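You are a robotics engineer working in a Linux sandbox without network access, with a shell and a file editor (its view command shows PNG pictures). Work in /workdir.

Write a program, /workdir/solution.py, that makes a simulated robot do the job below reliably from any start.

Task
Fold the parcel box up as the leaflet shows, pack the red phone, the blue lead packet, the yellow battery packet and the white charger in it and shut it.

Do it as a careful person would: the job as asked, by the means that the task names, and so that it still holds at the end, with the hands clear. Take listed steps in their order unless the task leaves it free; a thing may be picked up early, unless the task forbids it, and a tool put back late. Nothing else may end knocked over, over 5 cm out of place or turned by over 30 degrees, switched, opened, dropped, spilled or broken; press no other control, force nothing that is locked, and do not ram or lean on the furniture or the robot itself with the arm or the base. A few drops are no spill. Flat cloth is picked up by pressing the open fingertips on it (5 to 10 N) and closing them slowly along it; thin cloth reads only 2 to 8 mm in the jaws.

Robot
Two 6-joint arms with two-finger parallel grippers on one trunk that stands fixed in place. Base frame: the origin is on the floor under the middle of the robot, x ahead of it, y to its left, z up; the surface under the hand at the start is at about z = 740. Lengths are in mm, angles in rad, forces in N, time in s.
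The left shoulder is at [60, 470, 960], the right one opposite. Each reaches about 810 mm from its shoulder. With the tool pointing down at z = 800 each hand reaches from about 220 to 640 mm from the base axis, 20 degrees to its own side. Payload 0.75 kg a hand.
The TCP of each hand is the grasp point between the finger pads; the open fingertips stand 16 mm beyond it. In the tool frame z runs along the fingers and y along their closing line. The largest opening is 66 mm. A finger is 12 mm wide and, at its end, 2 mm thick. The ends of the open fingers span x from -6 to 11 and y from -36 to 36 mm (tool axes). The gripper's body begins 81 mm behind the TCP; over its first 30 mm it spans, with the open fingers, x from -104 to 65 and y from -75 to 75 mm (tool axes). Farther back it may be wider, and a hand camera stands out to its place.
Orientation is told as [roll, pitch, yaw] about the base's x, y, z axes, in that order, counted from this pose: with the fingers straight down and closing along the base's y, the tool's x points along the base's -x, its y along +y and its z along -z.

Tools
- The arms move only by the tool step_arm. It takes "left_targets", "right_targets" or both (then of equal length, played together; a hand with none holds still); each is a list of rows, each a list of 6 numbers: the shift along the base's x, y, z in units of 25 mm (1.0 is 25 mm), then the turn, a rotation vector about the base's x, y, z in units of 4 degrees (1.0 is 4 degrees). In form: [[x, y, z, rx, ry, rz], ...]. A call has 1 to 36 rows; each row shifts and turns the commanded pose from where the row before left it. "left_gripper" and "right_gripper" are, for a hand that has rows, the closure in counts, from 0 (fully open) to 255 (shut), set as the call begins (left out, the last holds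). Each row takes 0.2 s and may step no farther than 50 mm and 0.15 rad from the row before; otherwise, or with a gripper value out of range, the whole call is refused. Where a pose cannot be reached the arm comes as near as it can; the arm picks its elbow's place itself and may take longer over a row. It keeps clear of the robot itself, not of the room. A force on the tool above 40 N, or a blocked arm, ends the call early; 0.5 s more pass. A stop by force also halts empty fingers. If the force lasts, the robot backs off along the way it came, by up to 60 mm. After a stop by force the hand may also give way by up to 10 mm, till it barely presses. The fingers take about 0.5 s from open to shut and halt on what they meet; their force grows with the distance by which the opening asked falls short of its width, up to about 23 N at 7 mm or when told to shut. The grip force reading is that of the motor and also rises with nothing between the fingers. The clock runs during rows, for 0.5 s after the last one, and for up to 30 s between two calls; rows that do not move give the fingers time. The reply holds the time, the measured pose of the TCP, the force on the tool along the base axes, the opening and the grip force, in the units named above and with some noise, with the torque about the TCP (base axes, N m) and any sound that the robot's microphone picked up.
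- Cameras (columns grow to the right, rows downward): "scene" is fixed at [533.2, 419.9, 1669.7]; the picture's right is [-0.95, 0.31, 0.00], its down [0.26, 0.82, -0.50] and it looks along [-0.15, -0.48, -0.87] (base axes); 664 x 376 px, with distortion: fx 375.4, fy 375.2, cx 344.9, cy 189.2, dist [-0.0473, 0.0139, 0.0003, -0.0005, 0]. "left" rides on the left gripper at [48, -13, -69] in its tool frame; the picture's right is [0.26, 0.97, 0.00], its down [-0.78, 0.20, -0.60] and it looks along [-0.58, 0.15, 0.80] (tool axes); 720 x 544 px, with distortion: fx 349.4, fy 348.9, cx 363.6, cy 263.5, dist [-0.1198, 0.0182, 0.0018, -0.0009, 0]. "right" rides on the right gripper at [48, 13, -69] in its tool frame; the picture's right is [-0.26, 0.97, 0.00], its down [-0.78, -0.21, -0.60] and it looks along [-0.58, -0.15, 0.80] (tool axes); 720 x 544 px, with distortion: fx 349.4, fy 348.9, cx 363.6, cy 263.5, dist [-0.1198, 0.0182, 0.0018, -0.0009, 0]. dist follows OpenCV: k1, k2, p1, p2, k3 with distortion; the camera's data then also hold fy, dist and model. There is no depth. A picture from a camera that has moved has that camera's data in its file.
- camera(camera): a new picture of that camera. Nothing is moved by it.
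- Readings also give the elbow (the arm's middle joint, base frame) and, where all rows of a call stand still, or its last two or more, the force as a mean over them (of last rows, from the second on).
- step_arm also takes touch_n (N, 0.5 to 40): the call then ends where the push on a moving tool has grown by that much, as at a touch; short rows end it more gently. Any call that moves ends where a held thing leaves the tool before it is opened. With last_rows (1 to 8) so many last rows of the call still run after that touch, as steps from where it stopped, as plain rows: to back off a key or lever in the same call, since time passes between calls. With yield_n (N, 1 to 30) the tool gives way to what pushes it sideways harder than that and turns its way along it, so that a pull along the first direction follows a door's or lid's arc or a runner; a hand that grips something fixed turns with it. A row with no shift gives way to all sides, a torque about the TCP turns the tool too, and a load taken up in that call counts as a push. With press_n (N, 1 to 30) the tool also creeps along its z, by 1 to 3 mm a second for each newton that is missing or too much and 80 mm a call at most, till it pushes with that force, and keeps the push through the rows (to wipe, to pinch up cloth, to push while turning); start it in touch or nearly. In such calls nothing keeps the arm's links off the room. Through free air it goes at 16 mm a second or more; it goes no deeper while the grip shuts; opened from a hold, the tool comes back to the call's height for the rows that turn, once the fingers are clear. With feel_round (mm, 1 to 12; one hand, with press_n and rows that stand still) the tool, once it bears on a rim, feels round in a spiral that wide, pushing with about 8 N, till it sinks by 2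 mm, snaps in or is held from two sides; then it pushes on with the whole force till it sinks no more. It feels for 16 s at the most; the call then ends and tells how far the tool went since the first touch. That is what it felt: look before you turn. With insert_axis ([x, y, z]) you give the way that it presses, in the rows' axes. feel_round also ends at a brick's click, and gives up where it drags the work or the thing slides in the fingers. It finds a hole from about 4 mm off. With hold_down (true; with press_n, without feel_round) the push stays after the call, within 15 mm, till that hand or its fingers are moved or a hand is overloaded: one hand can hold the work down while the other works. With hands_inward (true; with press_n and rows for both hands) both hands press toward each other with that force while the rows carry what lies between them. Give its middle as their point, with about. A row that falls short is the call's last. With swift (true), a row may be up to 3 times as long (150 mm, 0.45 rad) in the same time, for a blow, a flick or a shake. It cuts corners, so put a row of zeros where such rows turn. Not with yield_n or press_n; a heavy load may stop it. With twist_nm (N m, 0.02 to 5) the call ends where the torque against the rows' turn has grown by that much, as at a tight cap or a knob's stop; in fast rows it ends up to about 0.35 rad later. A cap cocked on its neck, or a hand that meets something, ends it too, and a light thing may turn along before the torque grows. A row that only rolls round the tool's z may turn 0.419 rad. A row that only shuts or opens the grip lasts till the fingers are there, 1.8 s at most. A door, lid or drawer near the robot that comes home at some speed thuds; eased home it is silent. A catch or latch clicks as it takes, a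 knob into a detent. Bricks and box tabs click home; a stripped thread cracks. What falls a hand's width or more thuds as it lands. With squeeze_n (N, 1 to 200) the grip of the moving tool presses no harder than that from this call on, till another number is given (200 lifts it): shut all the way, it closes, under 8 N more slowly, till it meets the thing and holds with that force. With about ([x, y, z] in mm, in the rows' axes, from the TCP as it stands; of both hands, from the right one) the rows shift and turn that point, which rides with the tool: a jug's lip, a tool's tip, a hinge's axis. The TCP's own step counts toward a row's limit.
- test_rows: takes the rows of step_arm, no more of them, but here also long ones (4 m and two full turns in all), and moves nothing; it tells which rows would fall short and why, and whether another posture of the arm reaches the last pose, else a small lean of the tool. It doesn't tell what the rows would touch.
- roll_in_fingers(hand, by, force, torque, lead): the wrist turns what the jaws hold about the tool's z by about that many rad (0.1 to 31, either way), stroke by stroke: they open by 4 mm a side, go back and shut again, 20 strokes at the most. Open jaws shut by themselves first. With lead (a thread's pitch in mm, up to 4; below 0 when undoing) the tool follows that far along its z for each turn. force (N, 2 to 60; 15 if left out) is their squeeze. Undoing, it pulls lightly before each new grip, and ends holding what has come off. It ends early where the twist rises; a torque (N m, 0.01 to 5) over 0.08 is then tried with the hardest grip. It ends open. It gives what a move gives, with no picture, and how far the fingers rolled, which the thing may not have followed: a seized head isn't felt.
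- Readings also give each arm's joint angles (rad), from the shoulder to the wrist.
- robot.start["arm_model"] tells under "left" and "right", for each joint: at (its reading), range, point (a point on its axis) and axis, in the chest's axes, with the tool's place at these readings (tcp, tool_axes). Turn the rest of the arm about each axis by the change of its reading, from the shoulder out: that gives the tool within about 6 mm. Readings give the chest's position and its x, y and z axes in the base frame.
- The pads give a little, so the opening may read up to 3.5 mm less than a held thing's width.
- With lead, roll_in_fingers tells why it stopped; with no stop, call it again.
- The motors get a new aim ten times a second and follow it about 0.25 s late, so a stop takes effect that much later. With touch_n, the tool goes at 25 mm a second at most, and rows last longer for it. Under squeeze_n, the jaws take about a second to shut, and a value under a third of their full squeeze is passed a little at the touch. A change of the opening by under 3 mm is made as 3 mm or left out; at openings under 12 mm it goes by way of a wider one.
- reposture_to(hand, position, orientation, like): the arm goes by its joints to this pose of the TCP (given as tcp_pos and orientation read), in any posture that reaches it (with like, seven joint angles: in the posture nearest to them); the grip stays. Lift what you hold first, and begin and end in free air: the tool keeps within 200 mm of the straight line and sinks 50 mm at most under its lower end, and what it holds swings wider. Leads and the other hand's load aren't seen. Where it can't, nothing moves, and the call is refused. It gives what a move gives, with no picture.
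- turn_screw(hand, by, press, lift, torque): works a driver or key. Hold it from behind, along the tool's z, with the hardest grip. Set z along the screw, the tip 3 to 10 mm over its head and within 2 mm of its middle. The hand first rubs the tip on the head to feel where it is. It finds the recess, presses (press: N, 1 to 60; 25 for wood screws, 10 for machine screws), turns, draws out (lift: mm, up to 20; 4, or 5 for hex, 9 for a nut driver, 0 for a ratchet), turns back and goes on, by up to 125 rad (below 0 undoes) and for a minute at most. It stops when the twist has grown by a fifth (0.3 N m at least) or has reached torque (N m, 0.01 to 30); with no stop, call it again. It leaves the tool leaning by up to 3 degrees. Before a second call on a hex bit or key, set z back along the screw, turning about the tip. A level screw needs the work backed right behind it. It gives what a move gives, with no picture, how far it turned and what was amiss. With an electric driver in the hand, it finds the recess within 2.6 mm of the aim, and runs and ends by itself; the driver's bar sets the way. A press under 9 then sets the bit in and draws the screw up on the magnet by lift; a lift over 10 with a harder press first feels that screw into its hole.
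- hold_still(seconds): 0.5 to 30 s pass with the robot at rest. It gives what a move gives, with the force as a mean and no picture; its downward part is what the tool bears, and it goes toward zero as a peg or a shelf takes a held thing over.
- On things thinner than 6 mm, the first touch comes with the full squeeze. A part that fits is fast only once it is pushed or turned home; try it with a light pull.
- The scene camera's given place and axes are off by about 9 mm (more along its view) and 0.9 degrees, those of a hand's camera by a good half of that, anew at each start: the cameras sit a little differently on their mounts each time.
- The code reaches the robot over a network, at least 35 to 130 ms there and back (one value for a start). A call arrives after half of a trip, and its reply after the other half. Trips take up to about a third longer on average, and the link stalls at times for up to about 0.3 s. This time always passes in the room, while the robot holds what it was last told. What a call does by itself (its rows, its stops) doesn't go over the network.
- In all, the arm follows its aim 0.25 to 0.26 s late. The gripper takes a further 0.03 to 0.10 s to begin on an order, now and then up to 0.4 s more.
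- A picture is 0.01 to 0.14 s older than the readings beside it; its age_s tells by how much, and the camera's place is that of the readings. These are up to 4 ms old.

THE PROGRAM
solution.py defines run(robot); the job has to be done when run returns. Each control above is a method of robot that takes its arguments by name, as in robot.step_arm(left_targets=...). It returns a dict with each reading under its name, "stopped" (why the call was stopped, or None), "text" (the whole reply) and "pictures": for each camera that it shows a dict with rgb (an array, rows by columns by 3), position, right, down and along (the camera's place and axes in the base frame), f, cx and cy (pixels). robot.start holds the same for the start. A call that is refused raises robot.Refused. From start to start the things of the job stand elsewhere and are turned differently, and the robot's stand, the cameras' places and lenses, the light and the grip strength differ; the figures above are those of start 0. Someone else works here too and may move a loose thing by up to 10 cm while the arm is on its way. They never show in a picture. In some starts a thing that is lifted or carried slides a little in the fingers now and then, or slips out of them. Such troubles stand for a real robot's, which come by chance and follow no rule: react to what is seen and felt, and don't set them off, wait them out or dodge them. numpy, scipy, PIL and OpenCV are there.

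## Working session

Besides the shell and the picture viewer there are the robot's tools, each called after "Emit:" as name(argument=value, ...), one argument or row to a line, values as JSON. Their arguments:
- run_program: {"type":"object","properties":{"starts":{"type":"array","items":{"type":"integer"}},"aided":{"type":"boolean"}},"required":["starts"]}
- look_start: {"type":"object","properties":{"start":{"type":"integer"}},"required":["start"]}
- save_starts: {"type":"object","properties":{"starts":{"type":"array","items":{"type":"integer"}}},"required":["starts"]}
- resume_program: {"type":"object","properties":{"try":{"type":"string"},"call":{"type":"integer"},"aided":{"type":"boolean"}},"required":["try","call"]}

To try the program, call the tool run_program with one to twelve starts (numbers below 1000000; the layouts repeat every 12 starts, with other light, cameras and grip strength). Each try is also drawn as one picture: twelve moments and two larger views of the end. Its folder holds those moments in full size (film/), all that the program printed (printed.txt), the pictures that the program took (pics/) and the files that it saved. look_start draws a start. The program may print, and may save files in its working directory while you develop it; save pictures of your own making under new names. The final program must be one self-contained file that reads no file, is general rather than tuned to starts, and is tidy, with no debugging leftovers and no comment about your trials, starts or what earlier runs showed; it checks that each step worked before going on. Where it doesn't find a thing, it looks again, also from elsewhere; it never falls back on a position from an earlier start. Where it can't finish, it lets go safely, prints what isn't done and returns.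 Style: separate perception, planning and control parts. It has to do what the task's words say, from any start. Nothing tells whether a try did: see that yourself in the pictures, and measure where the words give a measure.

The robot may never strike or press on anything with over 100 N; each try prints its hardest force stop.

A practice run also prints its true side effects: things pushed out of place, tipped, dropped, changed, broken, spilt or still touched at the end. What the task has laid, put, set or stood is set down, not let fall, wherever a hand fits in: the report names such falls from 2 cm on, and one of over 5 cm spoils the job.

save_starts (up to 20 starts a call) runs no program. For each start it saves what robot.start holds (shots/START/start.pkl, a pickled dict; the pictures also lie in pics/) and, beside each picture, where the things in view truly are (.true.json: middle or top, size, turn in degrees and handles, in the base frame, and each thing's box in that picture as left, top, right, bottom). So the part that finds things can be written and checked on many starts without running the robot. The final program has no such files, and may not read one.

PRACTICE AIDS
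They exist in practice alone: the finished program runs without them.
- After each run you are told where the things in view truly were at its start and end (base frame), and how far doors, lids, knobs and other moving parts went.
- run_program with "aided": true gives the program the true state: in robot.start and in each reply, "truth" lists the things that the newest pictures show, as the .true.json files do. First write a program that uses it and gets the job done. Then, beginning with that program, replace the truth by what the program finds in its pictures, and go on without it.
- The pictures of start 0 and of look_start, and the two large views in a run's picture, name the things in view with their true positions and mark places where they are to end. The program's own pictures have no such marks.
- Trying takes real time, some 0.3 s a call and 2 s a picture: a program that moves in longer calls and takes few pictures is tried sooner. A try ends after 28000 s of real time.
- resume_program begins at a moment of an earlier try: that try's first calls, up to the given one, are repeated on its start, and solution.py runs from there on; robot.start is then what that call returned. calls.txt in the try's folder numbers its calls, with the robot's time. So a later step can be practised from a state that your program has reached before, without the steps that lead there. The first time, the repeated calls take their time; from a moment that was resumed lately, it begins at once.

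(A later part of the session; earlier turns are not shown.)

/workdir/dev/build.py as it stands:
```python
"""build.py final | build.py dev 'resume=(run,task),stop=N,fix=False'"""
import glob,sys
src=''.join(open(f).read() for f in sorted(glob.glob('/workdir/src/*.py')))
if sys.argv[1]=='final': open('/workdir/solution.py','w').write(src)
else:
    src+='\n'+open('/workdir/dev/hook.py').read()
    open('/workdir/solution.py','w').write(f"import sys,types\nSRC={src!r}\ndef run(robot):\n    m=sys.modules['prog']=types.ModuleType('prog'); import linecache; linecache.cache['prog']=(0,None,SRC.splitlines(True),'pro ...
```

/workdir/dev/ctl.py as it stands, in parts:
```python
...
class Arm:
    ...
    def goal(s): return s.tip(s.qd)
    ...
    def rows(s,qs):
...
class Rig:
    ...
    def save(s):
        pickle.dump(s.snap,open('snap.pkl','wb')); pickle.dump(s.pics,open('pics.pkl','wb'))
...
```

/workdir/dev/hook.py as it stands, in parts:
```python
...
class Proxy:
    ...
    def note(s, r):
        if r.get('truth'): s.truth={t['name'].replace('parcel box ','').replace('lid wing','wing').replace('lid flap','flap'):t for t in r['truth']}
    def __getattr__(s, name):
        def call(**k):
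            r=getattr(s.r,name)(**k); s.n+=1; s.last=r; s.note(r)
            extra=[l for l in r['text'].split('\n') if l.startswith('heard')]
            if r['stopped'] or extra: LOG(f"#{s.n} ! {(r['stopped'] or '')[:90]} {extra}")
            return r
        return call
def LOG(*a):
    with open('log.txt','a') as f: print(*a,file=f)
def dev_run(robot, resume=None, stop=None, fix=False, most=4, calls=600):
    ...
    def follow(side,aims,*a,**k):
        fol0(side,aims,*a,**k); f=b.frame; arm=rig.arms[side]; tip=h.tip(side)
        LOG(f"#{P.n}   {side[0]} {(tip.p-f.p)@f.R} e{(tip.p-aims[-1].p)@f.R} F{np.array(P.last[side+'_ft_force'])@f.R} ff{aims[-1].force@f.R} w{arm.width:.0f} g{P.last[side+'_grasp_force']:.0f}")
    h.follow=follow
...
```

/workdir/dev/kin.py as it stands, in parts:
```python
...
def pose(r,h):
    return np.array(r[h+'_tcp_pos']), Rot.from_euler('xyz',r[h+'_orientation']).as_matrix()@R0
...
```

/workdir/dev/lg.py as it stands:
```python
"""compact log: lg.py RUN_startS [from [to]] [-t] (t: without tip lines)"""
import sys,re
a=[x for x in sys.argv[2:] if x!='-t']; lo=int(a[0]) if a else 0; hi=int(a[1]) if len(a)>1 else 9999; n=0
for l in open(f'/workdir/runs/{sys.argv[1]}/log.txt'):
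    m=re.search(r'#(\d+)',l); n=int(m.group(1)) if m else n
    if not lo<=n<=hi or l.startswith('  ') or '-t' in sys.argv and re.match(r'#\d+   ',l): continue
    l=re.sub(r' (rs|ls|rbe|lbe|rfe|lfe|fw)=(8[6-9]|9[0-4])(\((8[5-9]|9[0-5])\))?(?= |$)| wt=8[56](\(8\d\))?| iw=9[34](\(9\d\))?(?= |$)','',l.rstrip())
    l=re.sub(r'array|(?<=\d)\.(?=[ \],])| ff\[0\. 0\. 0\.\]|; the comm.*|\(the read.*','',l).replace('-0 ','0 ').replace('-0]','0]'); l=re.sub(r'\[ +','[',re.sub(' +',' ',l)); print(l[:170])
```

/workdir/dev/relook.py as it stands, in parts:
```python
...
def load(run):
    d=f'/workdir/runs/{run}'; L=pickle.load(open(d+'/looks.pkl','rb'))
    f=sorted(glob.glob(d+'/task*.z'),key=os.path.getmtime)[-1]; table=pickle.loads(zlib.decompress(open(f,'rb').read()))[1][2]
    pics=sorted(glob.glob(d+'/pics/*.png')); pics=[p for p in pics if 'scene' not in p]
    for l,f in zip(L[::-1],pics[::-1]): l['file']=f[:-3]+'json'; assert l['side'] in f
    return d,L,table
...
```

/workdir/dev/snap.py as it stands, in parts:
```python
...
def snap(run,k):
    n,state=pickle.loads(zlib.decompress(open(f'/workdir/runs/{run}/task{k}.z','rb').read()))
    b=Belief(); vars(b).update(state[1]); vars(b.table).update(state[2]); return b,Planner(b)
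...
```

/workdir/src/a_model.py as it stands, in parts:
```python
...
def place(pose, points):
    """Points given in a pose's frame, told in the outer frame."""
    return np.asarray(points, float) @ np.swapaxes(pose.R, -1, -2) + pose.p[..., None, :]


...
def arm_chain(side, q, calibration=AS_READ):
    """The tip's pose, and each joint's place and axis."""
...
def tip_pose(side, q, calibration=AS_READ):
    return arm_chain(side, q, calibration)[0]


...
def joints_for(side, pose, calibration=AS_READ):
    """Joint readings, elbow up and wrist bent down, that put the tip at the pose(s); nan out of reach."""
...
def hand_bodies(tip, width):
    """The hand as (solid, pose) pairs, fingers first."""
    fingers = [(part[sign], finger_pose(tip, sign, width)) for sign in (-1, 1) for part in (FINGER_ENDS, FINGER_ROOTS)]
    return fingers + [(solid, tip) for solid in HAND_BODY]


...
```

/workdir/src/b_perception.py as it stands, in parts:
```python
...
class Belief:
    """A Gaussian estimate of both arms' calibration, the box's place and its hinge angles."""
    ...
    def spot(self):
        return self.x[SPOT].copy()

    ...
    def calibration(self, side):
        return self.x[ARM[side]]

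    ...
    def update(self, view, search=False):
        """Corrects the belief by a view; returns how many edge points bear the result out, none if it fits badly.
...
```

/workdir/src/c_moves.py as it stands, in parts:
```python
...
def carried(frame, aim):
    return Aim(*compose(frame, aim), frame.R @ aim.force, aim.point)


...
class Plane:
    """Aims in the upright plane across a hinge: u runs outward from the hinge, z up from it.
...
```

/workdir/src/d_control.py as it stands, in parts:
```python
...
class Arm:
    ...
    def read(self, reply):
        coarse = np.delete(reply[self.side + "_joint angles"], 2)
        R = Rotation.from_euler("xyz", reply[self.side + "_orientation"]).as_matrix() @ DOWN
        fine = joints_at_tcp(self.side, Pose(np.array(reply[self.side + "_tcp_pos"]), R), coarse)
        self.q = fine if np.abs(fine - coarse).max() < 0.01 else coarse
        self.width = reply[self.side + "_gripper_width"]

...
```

```bash
cd /workdir; ls runs/058_start1/film; ls runs/058_start1/pics | tail -4; cat > w/t4.py <<'E'
exec(open('/workdir/dev/snap.py').read())
for run in sys.argv[1:]:
    n,state=pickle.loads(zlib.decompress(open(f'/workdir/runs/{run}/task10.z','rb').read()))
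    b=Belief(); vars(b).update(state[1]); f=b.frame
    print(run,b.spot)
    for s,a in state[0]['arms'].items():
        t=tip_pose(s,a.q,b.calibration(s)); print(s,a.q.round(2),a.goal.round(2),((t.p-f.p)@f.R).round(), t.p.round())
    L=pickle.load(open(f'/workdir/runs/{run}/looks.pkl','rb'))
    l=L[-1]; print(l['n'],{k:v.round(2) for k,v in l['joints'].items()})
E
python w/t4.py 058_start1 058_start9 058_start3; python - <<'E'
from PIL import Image
import glob
fs=[sorted(glob.glob(f'/workdir/runs/058_start{s}/film/*.png'))[-3] for s in (1,9)]+[sorted(glob.glob(f'/workdir/runs/058_start{s}/pics/*.png'))[-1] for s in (1,9)]
print(fs)
W=Image.new('RGB',(1280,900))
for k,f in enumerate(fs):
    im=Image.open(f); im.thumbnail((640,480)); W.paste(im,(640*(k%2),400*(k//2)))
W.save('/workdir/w/a.png')
E
```

```text
00_0s.png
01_37s.png
02_69s.png
03_101s.png
04_127s.png
05_151s.png
06_192s.png
07_228s.png
08_295s.png
09_378s.png
10_449s.png
11_541s.png
233_left.json
233_left.png
252_right.json
252_right.png
058_start1 [436.6 -25.1 178.7]
left [ 0.9  0.9  0.8 -0.   1.4  0.8] [ 0.9  0.9  0.8 -0.   1.4  0.8] [  0. -78. 113.] [438.  53. 854.]
right [ 1.2  0.3  1.5 -0.5  1.2 -0.2] [ 1.3  0.5  1.4 -0.5  1.2 -0.2] [132.  33. 219.] [304. -55. 960.]
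214 {'left': array([ 0.9,  1. ,  0.9, -0. ,  1.2,  0.8]), 'right': array([ 1.2,  0.7,  1.2, -0.6,  1. , -0.1])}
058_start9 [406.2 -24.7 179.7]
left [ 0.9  0.8  1.  -0.   1.4  0.8] [ 0.9  0.8  1.  -0.   1.4  0.8] [ -5. -77. 117.] [411.  52. 856.]
right [ 1.4  1.1  0.3 -0.5  1.6 -0.2] [ 1.4  1.   0.5 -0.5  1.5 -0.2] [ 130. -146.  150.] [277. 122. 889.]
198 {'left': array([ 0.9,  0.9,  1.1, -0. ,  1.2,  0.8]), 'right': array([ 1.2,  0.7,  1.3, -0.5,  1.1, -0.1])}
058_start3 [434.6 -20.3 178.8]
left [0.8 0.8 0.9 0.  1.4 0.8] [0.8 0.8 0.9 0.  1.4 0.8] [ -4. -79. 112.] [441.  58. 852.]
right [ 1.3  1.1  0.2 -0.4  1.6 -0.2] [ 1.3  1.   0.5 -0.4  1.5 -0.2] [ 132. -138.  149.] [305. 120. 889.]
235 {'left': array([0.8, 0.9, 1. , 0. , 1.2, 0.8]), 'right': array([ 1.2,  0.7,  1.2, -0.4,  1.1, -0.1])}
['/workdir/runs/058_start1/film/09_378s.png', '/workdir/runs/058_start9/film/09_374s.png', '/workdir/runs/058_start1/pics/252_right.png', '/workdir/runs/058_start9/pics/235_right.png']
```

View /workdir/w/a.png

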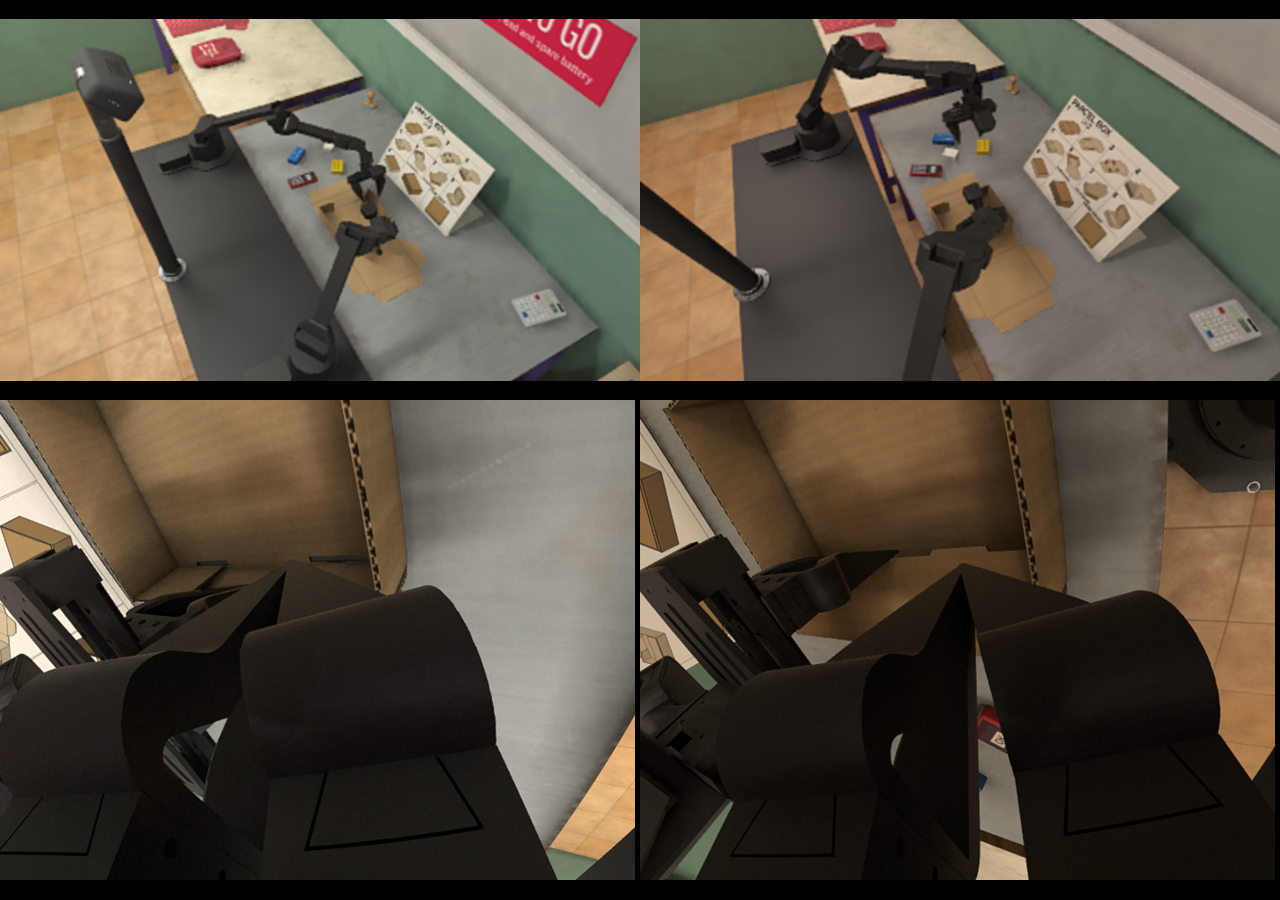

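```bash
cd /workdir; python - <<'E'
s=open('dev/hook.py').read()
s=s.replace("""s.n+=1; s.last=r; s.note(r)
""","""s.n+=1; s.last=r; s.note(r)
            with open('texts.txt','a') as f: print(f'#{s.n}',name,{a:(np.round(np.sum(v,0)*([25]*3+[4]*3)).tolist(),len(v)) if 'targets' in a else v for a,v in k.items()},'|',r['text'].split('truth')[0].replace('\\n',' | '),file=f)
""")
s=s.replace("""fol0(side,aims,*a,**k); f=b.frame; arm=rig.arms[side]; tip=h.tip(side)
        LOG(""","""try: fol0(side,aims,*a,**k)
        finally: f=b.frame; arm=rig.arms[side]; tip=h.tip(side); LOG(""")
open('dev/hook.py','w').write(s)
E
python dev/build.py dev 'most=0,stop=10,resume=("058_start9",9)'
```

```text
(no output)
```

Emit:
resume_program(
  try="058_start9",
  call=178,
  aided=true,
)

```text
start 9: the program ran to its end; ended at 499 s after 29 calls; force stops 1, the hardest at 40 N; side effects: none; picture: runs/059_start9/film.png
truly, at the start (base frame, mm): parcel box middle [432.0, -58.0, 741.0], turned 178.0 degrees; red phone middle [352.0, 243.0, 748.0], turned -120.0 degrees; parcel box inside top [432.0, -60.0, 743.0], turned 178.0 degrees; blue lead packet middle [475.0, 364.0, 750.0], turned 57.0 degrees; yellow battery packet middle [589.0, 261.0, 748.0], turned 152.0 degrees; white charger middle [463.0, 276.0, 752.0], turned 46.0 degrees; parcel box right side middle [303.0, -53.0, 741.0], turned to 0.0 degrees (shut 90.0, open 0.0); parcel box right front ear middle [307.0, 55.0, 741.0], turned to -0.0 degrees (shut 90.0, open 0.0); parcel box right back ear middle [298.0, -160.0, 741.0], turned to 0.0 degrees (shut 90.0, open 0.0); parcel box front wall middle [436.0, 51.0, 741.0], turned to -0.0 degrees (shut 90.0, open 0.0); parcel box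 wall top middle [437.0, 82.0, 741.0], turned to -0.0 degrees (shut 90.0, open 0.0); parcel box inner wall middle [438.0, 112.0, 741.0], turned to -0.0 degrees (shut 90.0, open 0.0); parcel box back wall middle [427.0, -167.0, 741.0], turned to -0.0 degrees (shut 90.0, open 0.0); parcel box right lid wing middle [305.0, -270.0, 741.0], turned to 0.0 degrees (shut 90.0, open 0.0); parcel box left side middle [561.0, -63.0, 741.0], turned to 0.0 degrees (shut 90.0, open 0.0); parcel box left front ear middle [565.0, 44.0, 741.0], turned to -0.0 degrees (shut 90.0, open 0.0)
truly, at the end (base frame, mm): parcel box middle [388.0, -34.0, 742.0], turned 173.0 degrees; red phone middle [352.0, 243.0, 748.0], turned -120.0 degrees; parcel box inside top [388.0, -36.0, 743.0], turned 173.0 degrees; blue lead packet middle [475.0, 364.0, 750.0], turned 57.0 degrees; yellow battery packet middle [589.0, 261.0, 748.0], turned 152.0 degrees; white charger middle [463.0, 276.0, 752.0], turned 46.0 degrees; parcel box lid flap middle [348.0, -344.0, 742.0], turned to 0.1 degrees (shut 90.0, open 0.0); parcel box lid middle [361.0, -245.0, 741.0], turned to 0.0 degrees (shut 90.0, open 0.0)
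truly, parts that move: parcel box right side turns from 90 (shut) to 0 (open) degrees: 0 at the start, 0 to 151.6 on the way, 71.8 at the end; parcel box right front ear turns from 90 (shut) to 0 (open) degrees: -0 at the start, -47 to 155.6 on the way, 85.2 at the end; parcel box right back ear turns from 90 (shut) to 0 (open) degrees: 0 at the start, -46.9 to 155.7 on the way, 89.3 at the end; parcel box front wall turns from 90 (shut) to 0 (open) degrees: -0 at the start, -0.2 to 90.4 on the way, 48.6 at the end; parcel box wall top turns from 90 (shut) to 0 (open) degrees: -0 at the start, -0 to 25.3 on the way, 8.5 at the end; parcel box inner wall turns from 90 (shut) to 0 (open) degrees: -0 at the start, -4.7 to 154.6 on the way, 25.4 at the end; parcel box back wall turns from 90 (shut) to 0 (open) degrees: -0 at the start, -1 to 0.7 on the way, -0 at the end; parcel box right lid wing turns from 90 (shut) to 0 (open) degrees: 0 at the start, 0 to 0.2 on the way, 0.2 at the end
FAILED in 9 RuntimeError('too much trouble')
```

```bash
cd /workdir; python dev/lg.py 059_start9 | sed -n '8,24p'; grep -a '^#1[01] \|^#2[0-9] ' runs/059_start9/texts.txt | head -0; sed -n '11,12p;21,24p' runs/059_start9/texts.txt | sed 's/\(left\|right\)_\(wrist_torque\|orientation\|elbow\|joint angles\)[^|]*| //g; s/chest[^|]*| //g' | cut -c1-700; grep -c . runs/058_start9/calls.txt;  sed -n '207,213p' runs/058_start9/calls.txt
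```

```text
#186 l [-2 -180 67] e[1 -1 0] F[-1 3 3] w66 g0
#187 l [-5 -76 47] e[-2 1 4] F[3 -5 5] w66 g0
#188 l [-1 -65 45] e[2 2 -2] F[7 -11 2] ff[0 5 -3] w56 g1
#189 l [0 -61 45] e[3 1 -1] F[10 -16 5] ff[0 5 -3] w44 g4
#190 ! stopped in row 2 (left hand): the held thing left the tool
#191 l [-2 -63 32] e[1 1 -4] F[0 -6 6] ff[0 5 -3] w39 g4
#192 ! stopped in row 2 (left hand): the held thing left the tool
#193 l [-2 -66 24] e[1 0 -5] F[0 -6 0] ff[0 5 -3] w36 g2
#194 l [-2 -69 22] e[1 1 -3] F[8 -16 6] ff[0 5 -3] w28 g4
#195 l [-2 -75 20] e[1 -1 -2] F[9 -17 8] ff[0 5 -3] w20 g14
#196 l [-2 -79 24] e[1 -1 2] F[10 -15 10] ff[0 2 0] w12 g21
#197 l [-3 -79 24] e[0 -2 0] F[11 -15 17] ff[0 0 -8] w12 g21
#198 r [1 120 79] e[1 1 -3] F[-6 -4 -4] w12 g0
#200 look r ok d[5 3 0] fw=82(90) wt=2(58) iw=28(121)
#201 r [83 -75 81] e[-5 5 12] F[8 23 16] w0 g22
#202 r [83 -76 55] e[-5 4 -4] F[3 20 28] ff[0 0 -22] w0 g22
#203 ! stopped in row 2 (right hand): the force on the tool passed its limit at 40 N 
#189 step_arm {'left_targets': ([-0.0, -5.0, -2.0, 0.0, -0.0, -0.0], 3), 'left_gripper': 81, 'squeeze_n': 200} | time: 455.7 | left_tcp_pos: [400.7, 38.5, 797.3] | left_ft_force: [-9.7, 16.1, 4.7] | left_mean force: [-8.72, 14.97, 4.5] | left_gripper_width: 43.9 | left_grasp_force: 4.0 | right_tcp_pos: [398.0, -107.1, 759.6] | right_ft_force: [0.6, 0.1, 23.9] | right_mean force: [1.1, 0.57, 22.75] | right_gripper_width: 11.9 | right_grasp_force: 0.0 | left joints allow a turn about the tool's z of: [3.491, -2.443] | chest axes: [[1.0, 0.0, 0.0004], [0.0, 1.0, -0.0002], [-0.0004, 0.0002, 1.0]]
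#190 step_arm {'left_targets': ([-2.0, 5.0, -14.0, 0.0, 0.0, -0.0], 4), 'left_gripper': 96, 'squeeze_n': 200} | time: 457.1 | left_tcp_pos: [402.6, 40.9, 793.2] | left_ft_force: [1.2, -0.3, 0.3] | left_gripper_width: 39.4 | left_grasp_force: 1.7 | right_tcp_pos: [398.0, -107.2, 759.6] | right_ft_force: [-2.5, -2.9, 5.6] | right_gripper_width: 11.9 | right_grasp_force: 0.1 | left joints allow a turn about the tool's z of: [3.491, -2.443] | stopped in row 2 (left hand): the held thing left the tool; the commanded pose is now the measured one
#199 step_arm {'right_targets': ([-83.0, 161.0, 4.0, -34.0, -29.0, 2.0], 32), 'right_gripper': 255, 'squeeze_n': 200} | time: 479.1 | left_tcp_pos: [405.4, 51.0, 778.5] | left_ft_force: [-5.4, 7.3, 16.9] | left_gripper_width: 10.9 | left_grasp_force: 18.9 | right_tcp_pos: [312.6, 1.6, 844.9] | right_ft_force: [-2.8, -9.6, 0.3] | right_gripper_width: 0.0 | right_grasp_force: 21.9 | right joints allow a turn about the tool's z of: [0.349, -2.967] | chest axes: [[1.0, 0.0, 0.0003], [0.0, 1.0, -0.0001], [-0.0003, 0.0001, 1.0]]
#200 camera {'camera': 'right'} | taken
#201 step_arm {'right_targets': ([1.0, 44.0, -23.0, 0.0, 0.0, -0.0], 7)} | time: 481.3 | left_tcp_pos: [413.0, 55.4, 778.1] | left_ft_force: [-4.4, 15.0, 14.0] | left_gripper_width: 8.5 | left_grasp_force: 25.9 | right_tcp_pos: [322.2, 39.9, 834.8] | right_ft_force: [-8.0, -23.2, 16.5] | right_gripper_width: 0.0 | right_grasp_force: 21.9 | right joints allow a turn about the tool's z of: [0.698, -2.967] | chest axes: [[1.0, 0.0, 0.0004], [0.0, 1.0, 0.0002], [-0.0004, -0.0002, 1.0]]
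#202 step_arm {'right_targets': ([-11.0, -9.0, -52.0, -3.0, 3.0, -0.0], 10)} | time: 483.9 | left_tcp_pos: [415.3, 57.2, 777.8] | left_ft_force: [-2.3, 15.7, 14.8] | left_mean force: [-2.52, 14.95, 13.76] | left_gripper_width: 10.5 | left_grasp_force: 28.4 | right_tcp_pos: [322.2, 40.8, 809.0] | right_ft_force: [-2.9, -20.1, 27.8] | right_mean force: [-2.42, -18.78, 27.25] | right_gripper_width: 0.0 | right_grasp_force: 22.2 | right joints allow a turn about the tool's z of: [3.142, -0.698] | chest axes: [[1.0, 0.0, 0.0005], [0.0, 1.0, 0.0001], [-0.0005, -0.0001, 1.0]]
215
207 492.7 s step_arm
208 494.7 s step_arm
209 497.8 s step_arm
210 500.7 s step_arm
211 504.2 s step_arm
212 505.2 s step_arm
213 508.2 s step_arm
```

```bash
cd /workdir; cat > solution.py <<'E'
def run(robot):
    open('t.txt','w').write(str(robot.start['stopped'])+'\n'+robot.start['text'])
E
```

```text
(no output)
```

Emit:
resume_program(
  try="058_start1",
  call=215,
)

```text
start 1: the program ran to its end; ended at 524 s after 0 calls; force stops 0; side effects: px box front is still touched; px box roll is still touched; px box inner is still touched; picture: runs/060_start1/film.png
truly, at the start (base frame, mm): parcel box middle [444.0, -53.0, 741.0], turned -171.0 degrees; red phone middle [352.0, 239.0, 748.0], turned -94.0 degrees; parcel box inside top [444.0, -55.0, 743.0], turned -171.0 degrees; blue lead packet middle [389.0, 374.0, 750.0], turned 129.0 degrees; yellow battery packet middle [508.0, 243.0, 748.0], turned 152.0 degrees; white charger middle [536.0, 360.0, 752.0], turned 126.0 degrees; parcel box right side middle [316.0, -74.0, 741.0], turned to 0.0 degrees (shut 90.0, open 0.0); parcel box right front ear middle [299.0, 32.0, 741.0], turned to -0.0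 degrees (shut 90.0, open 0.0); parcel box right back ear middle [334.0, -181.0, 741.0], turned to 0.0 degrees (shut 90.0, open 0.0); parcel box front wall middle [426.0, 54.0, 741.0], turned to -0.0 degrees (shut 90.0, open 0.0); parcel box back wall middle [462.0, -161.0, 741.0], turned to -0.0 degrees (shut 90.0, open 0.0); parcel box wall top middle [421.0, 85.0, 741.0], turned to -0.0 degrees (shut 90.0, open 0.0); parcel box inner wall middle [416.0, 115.0, 741.0], turned to -0.0 degrees (shut 90.0, open 0.0); parcel box left side middle [571.0, -32.0, 741.0], turned to 0.0 degrees (shut 90.0, open 0.0); parcel box right lid wing middle [362.0, -286.0, 741.0], turned to 0.0 degrees (shut 90.0, open 0.0); parcel box lid middle [479.0, -264.0, 741.0], turned to 0.0 degrees (shut 90.0, open 0.0)
truly, at the end (base frame, mm): parcel box middle [442.0, -35.0, 741.0], turned 178.0 degrees; red phone middle [352.0, 239.0, 748.0], turned -94.0 degrees; parcel box inside top [442.0, -36.0, 743.0], turned 178.0 degrees; blue lead packet middle [389.0, 374.0, 750.0], turned 129.0 degrees; yellow battery packet middle [508.0, 243.0, 748.0], turned 152.0 degrees; white charger middle [536.0, 360.0, 752.0], turned 126.0 degrees; parcel box front wall middle [444.0, 50.0, 769.0], turned to 82.8 degrees (shut 90.0, open 0.0); parcel box wall top middle [445.0, 54.0, 800.0], turned to 1.6 degrees (shut 90.0, open 0.0); parcel box inner wall middle [444.0, 47.0, 829.0], turned to 22.0 degrees (shut 90.0, open 0.0); parcel box right front ear middle [371.0, 45.0, 770.0], turned to 90.9 degrees (shut 90.0, open 0.0); parcel box left front ear middle [516.0, 41.0, 769.0], turned to 90.1 degrees (shut 90.0, open 0.0); parcel box right side middle [340.0, -32.0, 769.0], turned to 88.4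 degrees (shut 90.0, open 0.0); parcel box left side middle [543.0, -38.0, 769.0], turned to 90.7 degrees (shut 90.0, open 0.0); parcel box right back ear middle [367.0, -110.0, 770.0], turned to 90.4 degrees (shut 90.0, open 0.0); parcel box left back ear middle [511.0, -116.0, 769.0], turned to 88.3 degrees (shut 90.0, open 0.0); parcel box back wall middle [438.0, -144.0, 742.0], turned to -0.0 degrees (shut 90.0, open 0.0)
truly, parts that move: parcel box right side turns from 90 (shut) to 0 (open) degrees: 0 at the start, 0 to 150.2 on the way, 88.4 at the end; parcel box right front ear turns from 90 (shut) to 0 (open) degrees: -0 at the start, -41.6 to 156.7 on the way, 90.9 at the end; parcel box right back ear turns from 90 (shut) to 0 (open) degrees: 0 at the start, -41.5 to 156.5 on the way, 90.4 at the end; parcel box front wall turns from 90 (shut) to 0 (open) degrees: -0 at the start, -0.2 to 88.8 on the way, 82.8 at the end; parcel box back wall turns from 90 (shut) to 0 (open) degrees: -0 at the start, -0.7 to 0.7 on the way, -0 at the end; parcel box wall top turns from 90 (shut) to 0 (open) degrees: -0 at the start, -0.2 to 25.3 on the way, 1.6 at the end; parcel box inner wall turns from 90 (shut) to 0 (open) degrees: -0 at the start, -5.7 to 154.6 on the way, 22 at the end; parcel box left side turns from 90 (shut) to 0 (open) degrees: 0 at the start, 0 to 158.1 on the way, 90.7 at the end
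```

```bash
cd /workdir; cut -c1-400 runs/060_start1/t.txt | grep -v 'torque\|elbow\|chest'
```

```text
None
time: 523.5
left_tcp_pos: [440.1, 42.3, 780.5]
left_orientation: [0.005, -0.044, -0.044]
left_ft_force: [-7.1, 7.6, 18.5]
left_gripper_width: 5.6
left_grasp_force: 16.7
left_joint angles: [0.857, 0.984, 0.0, 0.915, -0.038, 1.218, 0.826]
right_tcp_pos: [341.2, 29.4, 852.3]
right_orientation: [-0.511, -0.004, 1.607]
right_ft_force: [-2.9, -10.6, 0.5]
right_gripper_width: 0.0
right_grasp_force: 20.4
right_joint angles: [1.216, 0.757, 0.0, 1.19, -0.548, 1.051, -0.147]
right hand out of reach, approached as far as the arm can: row 2 (row 2: the arm would meet the other arm; short by 7.0 mm and 0.0 rad)
right joints allow a turn about the tool's z of: [0.349, 0.0]
```

```bash
cd /workdir; cat > w/t4.py <<'E'
exec(open('/workdir/dev/snap.py').read())
def fg(ql,qr):
    out=[]
    for s,q,o in (('left',ql,qr),('right',qr,ql)):
        _,pl,_=arm_chain(s,np.array(q)); pts=place(tip_pose(OTHER[s],np.array(o)),np.concatenate([x.probes for x in HAND_BODY]))
        a=pl[2]-pl[4]; off=pts-pl[4]; sh=np.clip(off@a/(a@a),0,1); d=np.linalg.norm(off-sh[:,None]*a,axis=1); k=d.argmin()
        out+=[round(d[k]-36),round(sh[k],2),np.concatenate([x.probes for x in HAND_BODY])[k].round()]
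    out.append(round(gap(hand_bodies(tip_pose('left',np.array(ql)),10),hand_bodies(tip_pose('right',np.array(qr)),0))))
    return out
print(fg([0.857,0.984,0.915,-0.038,1.218,0.826],[1.216,0.757,1.19,-0.548,1.051,-0.147]))
for s in (1,2,3,4,5,6,7,8,9,10,11):
    run=f'058_start{s}'
    L=pickle.load(open(f'/workdir/runs/{run}/looks.pkl','rb')); n=pickle.loads(zlib.decompress(open(f'/workdir/runs/{run}/task9.z','rb').read()))[0]
    l=next((l for l in L if l['n']>n+12 and l['side']=='right'),None)
    b=Belief(); vars(b).update(pickle.loads(l['belief'])); res=[]
    for h,beh in((30,45),(14,0),(0,0)):
        aim=Plane('right',(88,FRONT_Y+4.5+beh),180,1).aim((0,60+h),26,0); q=joints_for('right',carried(b.frame,aim),b.calibration('right'))
        if abs(q[5]-l['joints']['right'][5])>1: aim=Plane('right',(88,FRONT_Y+4.5+beh),180,-1).aim((0,60+h),26,0); q=joints_for('right',carried(b.frame,aim),b.calibration('right'))
        res.append(fg(l['joints']['left'],q))
    print(s,b.spot.round(),[(r[0],r[-1]) for r in res],res[1][1:3], q.round(2))
E
python w/t4.py
```

```text
[14, np.float64(0.2), array([ -30.,  -75., -118.]), 128, np.float64(0.0), array([  30.,  -30., -216.]), 22]
1 [434. -25. 179.] [(18, 24), (11, 26), (23, 27)] [np.float64(0.29), array([ -30.,  -75., -122.])] [ 1.2  0.9  0.9 -0.5  1.1 -0.2]
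2 [419. -35. 185.] [(40, 29), (32, 30), (41, 29)] [np.float64(0.21), array([ -30.,  -75., -122.])] [ 1.2  0.8  1.2 -0.5  1.  -0.2]
3 [433. -17. 180.] [(37, 18), (25, 17), (35, 15)] [np.float64(0.14), array([ -30.,  -75., -122.])] [ 1.2  0.9  0.9 -0.4  1.1 -0.1]
4 [417. -16. 178.] [(45, 30), (34, 28), (45, 27)] [np.float64(0.2), array([ -30.,  -75., -122.])] [ 1.3  1.   0.9 -0.5  1.2 -0.1]
5 [418. -14. 181.] [(37, 33), (31, 33), (41, 34)] [np.float64(0.31), array([ -30.,  -75., -122.])] [ 1.3  0.9  0.9 -0.6  1.1 -0.1]
6 [415. -17. 180.] [(55, 35), (42, 35), (52, 27)] [np.float64(0.21), array([ -30.,  -75., -122.])] [ 1.3  0.9  1.  -0.5  1.1 -0. ]
7 [434. -20. 178.] [(39, 23), (25, 23), (35, 24)] [np.float64(0.22), array([ -30.,  -75., -122.])] [ 1.2  1.   0.9 -0.5  1.2 -0.1]
8 [419. -11. 179.] [(24, 20), (24, 20), (35, 19)] [np.float64(0.19), array([ -26.,  -75., -122.])] [ 1.2  1.   0.9 -0.5  1.2 -0.2]
9 [405. -26. 179.] [(22, 14), (21, 15), (33, 15)] [np.float64(0.18), array([ -26.,  -75., -122.])] [ 1.3  0.9  1.1 -0.5  1.1 -0.1]
10 [433. -31. 187.] [(43, 32), (33, 29), (42, 30)] [np.float64(0.19), array([ -30.,  -75., -122.])] [ 1.2  0.8  1.2 -0.5  0.9 -0.2]
11 [416. -20. 179.] [(51, 28), (37, 29), (46, 25)] [np.float64(0.16), array([ -30.,  -75., -122.])] [ 1.2  0.9  1.  -0.4  1.1 -0.1]
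```

```bash
cd /workdir; cat > solution.py <<'E'
def run(robot):
    f=open('t.txt','w')
    def go(rows):
        r=robot.step_arm(right_targets=rows); print(rows[0],len(rows),r['time'],r['right_tcp_pos'],r['stopped'],[l for l in r['text'].split('\n') if 'reach' in l or 'short' in l],[k for k in r if not k.startswith(('left','right'))],file=f)
    go([[0]*6]*3); go([[0,-0.4,0,0,0,0]]*2); go([[0,0.4,0,0,0,0]]*2); go([[0,0.4,0,0,0,0]]*4); go([[0]*6]*3); go([[0,1.6,0,0,0,0]]*2);  go([[0]*6]*3); go([[0,-0.4,0,0,0,0]]*2); go([[0,-0.4,0,0,0,0]]*2)
E
```

```text
(no output)
```

Emit:
resume_program(
  try="058_start1",
  call=215,
)

```text
start 1: the program ran to its end; ended at 533 s after 9 calls; force stops 0; side effects: px box front is still touched; px box inner is still touched; picture: runs/061_start1/film.png
truly, at the start (base frame, mm): parcel box middle [444.0, -53.0, 741.0], turned -171.0 degrees; red phone middle [352.0, 239.0, 748.0], turned -94.0 degrees; parcel box inside top [444.0, -55.0, 743.0], turned -171.0 degrees; blue lead packet middle [389.0, 374.0, 750.0], turned 129.0 degrees; yellow battery packet middle [508.0, 243.0, 748.0], turned 152.0 degrees; white charger middle [536.0, 360.0, 752.0], turned 126.0 degrees; parcel box right side middle [316.0, -74.0, 741.0], turned to 0.0 degrees (shut 90.0, open 0.0); parcel box right front ear middle [299.0, 32.0, 741.0], turned to -0.0 degrees (shut 90.0, open 0.0); parcel box right back ear middle [334.0, -181.0, 741.0], turned to 0.0 degrees (shut 90.0, open 0.0); parcel box front wall middle [426.0, 54.0, 741.0], turned to -0.0 degrees (shut 90.0, open 0.0); parcel box back wall middle [462.0, -161.0, 741.0], turned to -0.0 degrees (shut 90.0, open 0.0); parcel box wall top middle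 [421.0, 85.0, 741.0], turned to -0.0 degrees (shut 90.0, open 0.0); parcel box inner wall middle [416.0, 115.0, 741.0], turned to -0.0 degrees (shut 90.0, open 0.0); parcel box left side middle [571.0, -32.0, 741.0], turned to 0.0 degrees (shut 90.0, open 0.0); parcel box right lid wing middle [362.0, -286.0, 741.0], turned to 0.0 degrees (shut 90.0, open 0.0); parcel box lid middle [479.0, -264.0, 741.0], turned to 0.0 degrees (shut 90.0, open 0.0)
truly, at the end (base frame, mm): parcel box middle [442.0, -36.0, 741.0], turned 178.0 degrees; red phone middle [352.0, 239.0, 748.0], turned -94.0 degrees; parcel box inside top [442.0, -38.0, 743.0], turned 178.0 degrees; blue lead packet middle [389.0, 374.0, 750.0], turned 129.0 degrees; yellow battery packet middle [508.0, 243.0, 748.0], turned 152.0 degrees; white charger middle [536.0, 360.0, 752.0], turned 126.0 degrees; parcel box front wall middle [445.0, 47.0, 769.0], turned to 86.2 degrees (shut 90.0, open 0.0); parcel box wall top middle [445.0, 49.0, 800.0], turned to 1.9 degrees (shut 90.0, open 0.0); parcel box inner wall middle [445.0, 46.0, 830.0], turned to 9.1 degrees (shut 90.0, open 0.0); parcel box right side middle [340.0, -33.0, 769.0], turned to 88.3 degrees (shut 90.0, open 0.0); parcel box right front ear middle [372.0, 44.0, 770.0], turned to 90.9 degrees (shut 90.0, open 0.0); parcel box left front ear middle [516.0, 40.0, 769.0], turned to 90.1 degrees (shut 90.0, open 0.0); parcel box right back ear middle [367.0, -111.0, 770.0], turned to 90.4 degrees (shut 90.0, open 0.0); parcel box left side middle [543.0, -39.0, 769.0], turned to 90.6 degrees (shut 90.0, open 0.0); parcel box back wall middle [438.0, -145.0, 742.0], turned to -0.0 degrees (shut 90.0, open 0.0); parcel box left back ear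 middle [511.0, -117.0, 769.0], turned to 88.3 degrees (shut 90.0, open 0.0)
truly, parts that move: parcel box right side turns from 90 (shut) to 0 (open) degrees: 0 at the start, 0 to 88.4 on the way, 88.3 at the end; parcel box right front ear turns from 90 (shut) to 0 (open) degrees: -0 at the start, -0 to 90.9 on the way, 90.9 at the end; parcel box right back ear turns from 90 (shut) to 0 (open) degrees: 0 at the start, 0 to 90.4 on the way, 90.4 at the end; parcel box front wall turns from 90 (shut) to 0 (open) degrees: -0 at the start, -0 to 86.2 on the way, 86.2 at the end; parcel box back wall turns from 90 (shut) to 0 (open) degrees: -0 at the start, -0 to -0 on the way, -0 at the end; parcel box wall top turns from 90 (shut) to 0 (open) degrees: -0 at the start, -0 to 1.9 on the way, 1.9 at the end; parcel box inner wall turns from 90 (shut) to 0 (open) degrees: -0 at the start, -0 to 22 on the way, 9.1 at the end; parcel box left side turns from 90 (shut) to 0 (open) degrees: 0 at the start, 0 to 90.7 on the way, 90.6 at the end
```

```bash
cd /workdir; cut -c1-330 runs/061_start1/t.txt
```

```text
[0, 0, 0, 0, 0, 0] 3 524.7 [341.2, 29.7, 852.4] None [] ['stopped', 'text', 'time', 'chest position', 'chest axes', 'pictures']
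[0, -0.4, 0, 0, 0, 0] 2 525.7 [337.9, 10.2, 835.2] None [] ['stopped', 'text', 'time', 'chest position', 'chest axes', 'pictures']
[0, 0.4, 0, 0, 0, 0] 2 526.7 [340.9, 28.5, 852.4] None [] ['stopped', 'text', 'time', 'chest position', 'chest axes', 'pictures']
[0, 0.4, 0, 0, 0, 0] 4 527.5 [341.0, 28.9, 852.0] None ['right hand out of reach, approached as far as the arm can: row 1 (row 1: the arm would meet the other arm; short by 10.0 mm and 0.0 rad)'] ['stopped', 'text', 'time', 'chest position', 'chest axes', 'pictures']
[0, 0, 0, 0, 0, 0] 3 528.7 [340.9, 29.3, 852.1] None [] ['stopped', 'text', 'time', 'chest position', 'chest axes', 'pictures']
[0, 1.6, 0, 0, 0, 0] 2 529.5 [340.8, 29.5, 852.2] None ['right hand out of reach, approached as far as the arm can: row 1 (row 1: the arm would meet the other arm; short by 40.0 mm and 0.0 rad)'] ['stopped', 'text', 'time', 'chest position', 'chest axes', 'pictures']
[0, 0, 0, 0, 0, 0] 3 530.7 [340.8, 29.7, 852.3] None [] ['stopped', 'text', 'time', 'chest position', 'chest axes', 'pictures']
[0, -0.4, 0, 0, 0, 0] 2 531.7 [338.0, 9.7, 835.6] None [] ['stopped', 'text', 'time', 'chest position', 'chest axes', 'pictures']
[0, -0.4, 0, 0, 0, 0] 2 532.7 [338.0, -9.8, 836.6] None [] ['stopped', 'text', 'time', 'chest position', 'chest axes', 'pictures']
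```

```bash
cd /workdir
grep -n "def \|^class " src/b_perception.py | sed -n '1,80p' | tr '\n' ' ' | sed 's/    def / /g; s/def //g' | cut -c1-2500; sed -n '/def suppose/,/def angle/p' src/b_perception.py | head -30
```

```text
13:sample(image, uv): 17:disc(radius): 21:grow(mask, radius): 25:shrink(mask, radius): 29:grey_balance(rgb, gains=None): 47:class View: 52: __init__(self, side, picture, joints, widths, gains): 73: camera(self, calibration): 77: project(self, camera, points): 81: rays(self, camera, uv): 85: covered(self, camera, bodies, step=1): 99: shows(self, uv, mask=None): 105: card(self): 114:trace_edges(view, camera, bodies, owners, table): 140:edge_profiles(view, edges, reach): 153:best_offsets(offsets, strength, spread): 163:climb(score, spot, steps, directions=np.eye(3)): 177:distinct(candidates, apart, count): 186:class TableMap: 191: __init__(self): 196: cells(self): 200: index(self, points): 203: at(self, grid, points): 207: lies_behind(self, eye, rays): 213: under(self, bodies): 220: survey(self, sightings, blank, things, height): 246: clearance(self, points): 252:plain_grey(view): 260:thing_colour(view, name): 284:class ThingFinder: 287: __init__(self, name, view, camera, height): 293: masks(self, spot): 297: score(self, spot): 301: quality(self, spot): 312: refine(self, spot): 315: candidates(self, allowed): 328:find_thing(name, sightings, height, allowed): 352:class Belief: 355: __init__(self): 365: spot(self): 369: frame(self): 372: calibration(self, side): 375: angle(self, hinge): 378: angles(self, x=None): 381: doubt(self, hinge): 384: box_bodies(self, x=None): 389: thing_bodies(self): 392: packed_bodies(self, x): 396: loosen(self, index, sigma): 400: expect(self, hinge, angle, sigma): 406: suppose(self, ranges): 414: jostle(self): 419: mask_robot(self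, view, load=None): 430: take_in(self, view, load=None): 442: pixel_rates(self, view, x, edges, on_box): 467: fit(self, view, measure, start, reaches, on_box=True): 490: fit_fingers(self, view): 492:     measure(x, reach): 508: fit_box(self, view, start, reaches, ignore=()): 511:     measure(x, reach): 517: support(self, view, x, names=tuple(PANELS)): 526: card_evidence(self, view, step): 536: misfit(self, view, x): 545: search_spots(self, views, shifts, turns, count): 551:     score(spot): 562: hinge_scorer(self, view, x, hinges, names): 568:     score(*angles): 578: search_hinges(self, view, x, hinges): 604: settle_hinges(self, view, x): 622: update(self, view, search=False): 646: find_blank(self, views): 653:     go_through(x, P, count): 669: sightings(self, views): 674: map_table(self, views): 677: find_on_table(self, name, views): 681:     allowed(point): 691: find_in_box(self, name, views): 695:     a
    def suppose(self, ranges):
        """Takes note of the (lowest, likeliest, highest) angles that hinges may have after work on them."""
        for hinge, (low, likely, high) in ranges.items():
            self.expect(hinge, likely, max((high - low) / 4, 2))
            self.unsure.pop(hinge, None)
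            if high > low:
                self.unsure[hinge] = Guess(low, high, likely, 0.0)

    def jostle(self):
        """Allows for what a touch of the box may do to it."""
        self.loosen(SPOT, (2.5, 2.5, 0.8))
        self.loosen(slice(HEIGHT + 1, None), np.where(np.abs(self.x[HEIGHT + 1:]) > 5, 1.5, 0.3))

    def mask_robot(self, view, load=None):
        camera = view.camera(self.calibration(view.side))
        bodies = {side: hand_bodies(tip_pose(side, view.joints[side], self.calibration(side)), view.widths[side])
                  for side in SIDES}
        held = [(load[0], compose(bodies[view.side][-1][1], load[1]))] if load else []
        own = view.covered(camera, bodies[view.side][:4] + held)
        other = view.covered(camera, bodies[OTHER[view.side]] + [(DECK, Pose(np.zeros(3), np.eye(3)))])
        black = (view.light < np.log(150)) & (np.abs(view.warm) < 0.08)
        near = grow(own | other, 25)
        view.hidden = grow(own | other | ~view.framed | grow(shrink(black & near, 3), 3), 4)

    def take_in(self, view, load=None):
        """Readies the belief for a new view: what was left of the arm's error fades with the change of posture."""
        q = view.joints[view.side]
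        fade = np.exp(-np.linalg.norm((q - self.postures.get(view.side, q)) * [2, 2, 2, 1, 1, 0.5]))
        rest = np.arange(STATE_SIZE)[ARM[view.side]][REST.start:]
        self.x[rest] *= fade
```

```bash
cd /workdir; sed -n '517,645p' src/b_perception.py; cat dev/ed.py
```

```text
    def support(self, view, x, names=tuple(PANELS)):
        """For each visible edge point of the panels, how well (0 to 1) the picture bears it out."""
        owners = [k for k, name in enumerate(PANELS) if name in names]
        edges = trace_edges(view, view.camera(x[ARM[view.side]]), self.box_bodies(x), owners, self.table)
        if not len(edges.uv):
            return edges, np.zeros(0)
        offsets, strength = edge_profiles(view, edges, 3)
        return edges, np.clip((strength * np.exp(-0.5 * (offsets / 3) ** 2)).max(1) / 1.5 - 0.33, 0, 1)

    def card_evidence(self, view, step):
        """The view's card colour, thinned out. The floor's colour is much the same, only a little less yellow."""
        card = cv2.blur(view.card(), (step, step))[::step, ::step]
        if self.table.bare is None:
            yellow = cv2.blur(view.green, (15, 15))[::step, ::step]
            return np.minimum(card, card * np.clip((yellow - 0.002) / 0.004, 0, 1) + (card < 0))
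        uv = np.stack(np.meshgrid(np.arange(0, view.shape[1], step), np.arange(0, view.shape[0], step)), -1)
        camera = view.camera(self.calibration(view.side))
        return np.where(self.table.lies_behind(camera.p, view.rays(camera, uv)), card, np.minimum(card, 0.3 * card))

    def misfit(self, view, x):
        """The share of the box's area in the picture on which picture and state clearly disagree, at its outline."""
        camera = view.camera(x[ARM[view.side]])
        card = self.card_evidence(view, 4) * ~grow(view.covered(camera, self.packed_bodies(x) + self.thing_bodies(), 4), 3)
        model = view.covered(camera, self.box_bodies(x), 4)
        wrong = shrink(model & (card < -0.5) | ~model & (card > 0.5) & (self.table.bare is not None), 1)
        patches, outline = ndimage.label(wrong)[0], grow(model, 2) & ~shrink(model, 2)
        return (wrong & np.isin(patches, patches[outline])).sum() / max((model & (card != 0)).sum(), 500)

    def search_spots(self, views, shifts, turns, count):
        """The distinct spots, of all the shifts and turns, at which the box best covers the card in the views."""
        evidence = [(view, view.camera(self.calibration(view.side)), self.card_evidence(view, 8)) for view in views]
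        poses = panel_poses(self.angles())
        bodies = [(PANELS[name].solid, poses[name]) for name in PANELS]

        def score(spot):
            frame, total = on_table(spot, self.x[HEIGHT]), 0
            for view, camera, card in evidence:
                mask = view.covered(Pose((camera.p - frame.p) @ frame.R, frame.R.T @ camera.R), bodies, 8)
                total += card[mask].sum() - 0.7 * np.maximum(card[grow(mask, 4) & ~mask], 0).sum()
            return total

        spots = sorted((self.spot + spot for spot in itertools.product(shifts, shifts, turns)), key=score, reverse=True)
        peaks = [climb(score, spot, [(20, 20, 8), (8, 8, 3), (3, 3, 1)]) for spot in distinct(spots[:150], (65, 65, 25), 3 * count)]
        return distinct([spot for spot, _ in sorted(peaks, key=lambda peak: -peak[1])], (28, 28, 15), count)

    def hinge_scorer(self, view, x, hinges, names):
        """A function that tells how well angles of these hinges agree with the named panels' edges and with the card."""
        index, (low, high) = [HINGE[hinge] for hinge in hinges], np.array([self.unsure[hinge][:2] for hinge in hinges]).T
        camera, card, trial = view.camera(x[ARM[view.side]]), self.card_evidence(view, 3), x.copy()

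        @functools.cache
        def score(*angles):
            trial[index], surprise = angles, angles - self.x[index]
            if (angles < low - 0.01).any() or (angles > high + 0.01).any():
                return -np.inf
            return ((self.support(view, trial, names)[1] - 0.45).sum()
                    + card[view.covered(camera, self.box_bodies(trial), 3)].sum() / 40
                    + (1.5 * np.exp(-0.5 * (surprise / 7) ** 2) - 0.5 * (surprise / 30) ** 2).sum())

        return lambda angles: score(*np.round(angles, 2))

    def search_hinges(self, view, x, hinges):
        """The state with the angles of linked hinges that the view bears out best, and by how much each beats distant ones."""
        index, (low, high) = [HINGE[hinge] for hinge in hinges], np.array([self.unsure[hinge][:2] for hinge in hinges]).T
        names = {name for hinge in hinges for name in carried_by(hinge)}
        others = {name for hinge in self.unsure for name in carried_by(hinge)} - names
        score = self.hinge_scorer(view, x, hinges, names)
        each = (len(hinges) * 90 / np.prod(high - low)) ** (1 / len(hinges))
        grid = itertools.product(*(np.linspace(a, b, int((b - a) * min(each, 0.4)) + 2) for a, b in zip(low, high)))
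        grid = sorted(map(np.array, grid), key=score, reverse=True)
        moves = np.linalg.inv([[other in carried_by(hinge) for other in hinges] for hinge in hinges])
        starts = [np.clip(self.x[index], low, high), *grid[:len(hinges) + 1], *distinct(grid, 9, 3)]
        peaks = sorted((climb(score, start, (4, 2, 1), moves)[0] for start in starts), key=score, reverse=True)
        rivals = []
        for angles in distinct([*peaks[:1], starts[0], *peaks[1:]], 4, 4):
            fitted = x.copy()
            fitted[index] = angles
            fitted = self.fit_box(view, fitted, (8, 5, 3), others)[0]
            fitted[index] = np.clip(fitted[index], low, high)
            rivals.append((self.hinge_scorer(view, fitted, hinges, set(PANELS) - others)(fitted[index]), fitted))
        top, best = max(rivals, key=lambda rival: rival[0])
        near = self.hinge_scorer(view, best, hinges, names)
        nudged = [best[index] + 10 * move for move in np.concatenate([np.eye(len(hinges)), moves, -np.eye(len(hinges)), -moves])]
        leads = [(top - merit, fitted[index]) for merit, fitted in rivals]
        leads += [(near(best[index]) - near(angles), angles) for angles in nudged + distinct(grid, 9, 6)]
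        return best, [min(9, *(lead for lead, angles in leads if abs(angles[k] - best[i]) > 9)) for k, i in enumerate(index)]

    def settle_hinges(self, view, x):
        """The state with the unsure hinges as the view suggests, and the guesses for those that remain unsure."""
        guesses, settled = {}, []
        for root in (name for name in HINGES if PANELS[name].parent == "base"):
            hinges = [name for name in carried_by(root) if name in self.unsure]
            if hinges:
                x, leads = self.search_hinges(view, x, hinges)
                for hinge, lead in zip(hinges, leads):
                    guess, angle = self.unsure[hinge], x[HINGE[hinge]]
                    credit = lead + guess.credit * (1 if abs(angle - guess.angle) < 9 else -1)
                    if credit > 2.5:
                        settled.append(hinge)
                    else:
                        guesses[hinge] = guess._replace(angle=angle if credit > 0 else guess.angle, credit=abs(credit))
        for hinge in settled:
            self.expect(hinge, x[HINGE[hinge]], 4)
        return x, guesses

    def update(self, view, search=False):
        """Corrects the belief by a view; returns how many edge points bear the result out, none if it fits badly.

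        With search, a box that isn't where it was expected is looked for round about."""
        saved = self.x.copy(), self.P.copy()
        for lost in (False, True)[:1 + search]:
            if lost:
                self.x[SPOT] = self.search_spots([view], (-80, -40, 0, 40, 80), (-16, 0, 16), 1)[0]
                self.loosen(SPOT, (15, 15, 5))
            x, guesses, reaches = self.x, {}, (28, 18, 11, 7, 4, 3)
            if self.unsure:
                x = self.fit_box(view, x, (24, 14, 8, 5), [name for hinge in self.unsure for name in carried_by(hinge)])[0]
                (x, guesses), reaches = self.settle_hinges(view, x), (8, 5, 4, 3)
            loose = [name for hinge in guesses for name in carried_by(hinge)]
            x, P = self.fit_box(view, x, reaches, loose)
            edges, borne = self.support(view, x, [name for name in PANELS if name not in loose])
            outline = borne[edges.on_table]
            if (self.misfit(view, x) < (0.15 if loose else 0.04) and outline.sum() + 2 > 0.7 * len(outline)
                    and borne.sum() >= 30 * lost):
                self.x, self.P, self.unsure = x, P, guesses
                return borne.sum()
            self.x, self.P = saved[0].copy(), saved[1].copy()
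        return 0

def edit(p,*pairs):
    p='/workdir/src/'+p; s=open(p).read()
    for a,b in pairs:
        assert s.count(a)==1,(p,a,s.count(a))
        s=s.replace(a,b)
    open(p,'w').write(s)
def between(p,a,b,new):
    p='/workdir/src/'+p; s=open(p).read(); i=s.index(a); j=s.index(b,i+1); open(p,'w').write(s[:i]+new+s[j:])
```

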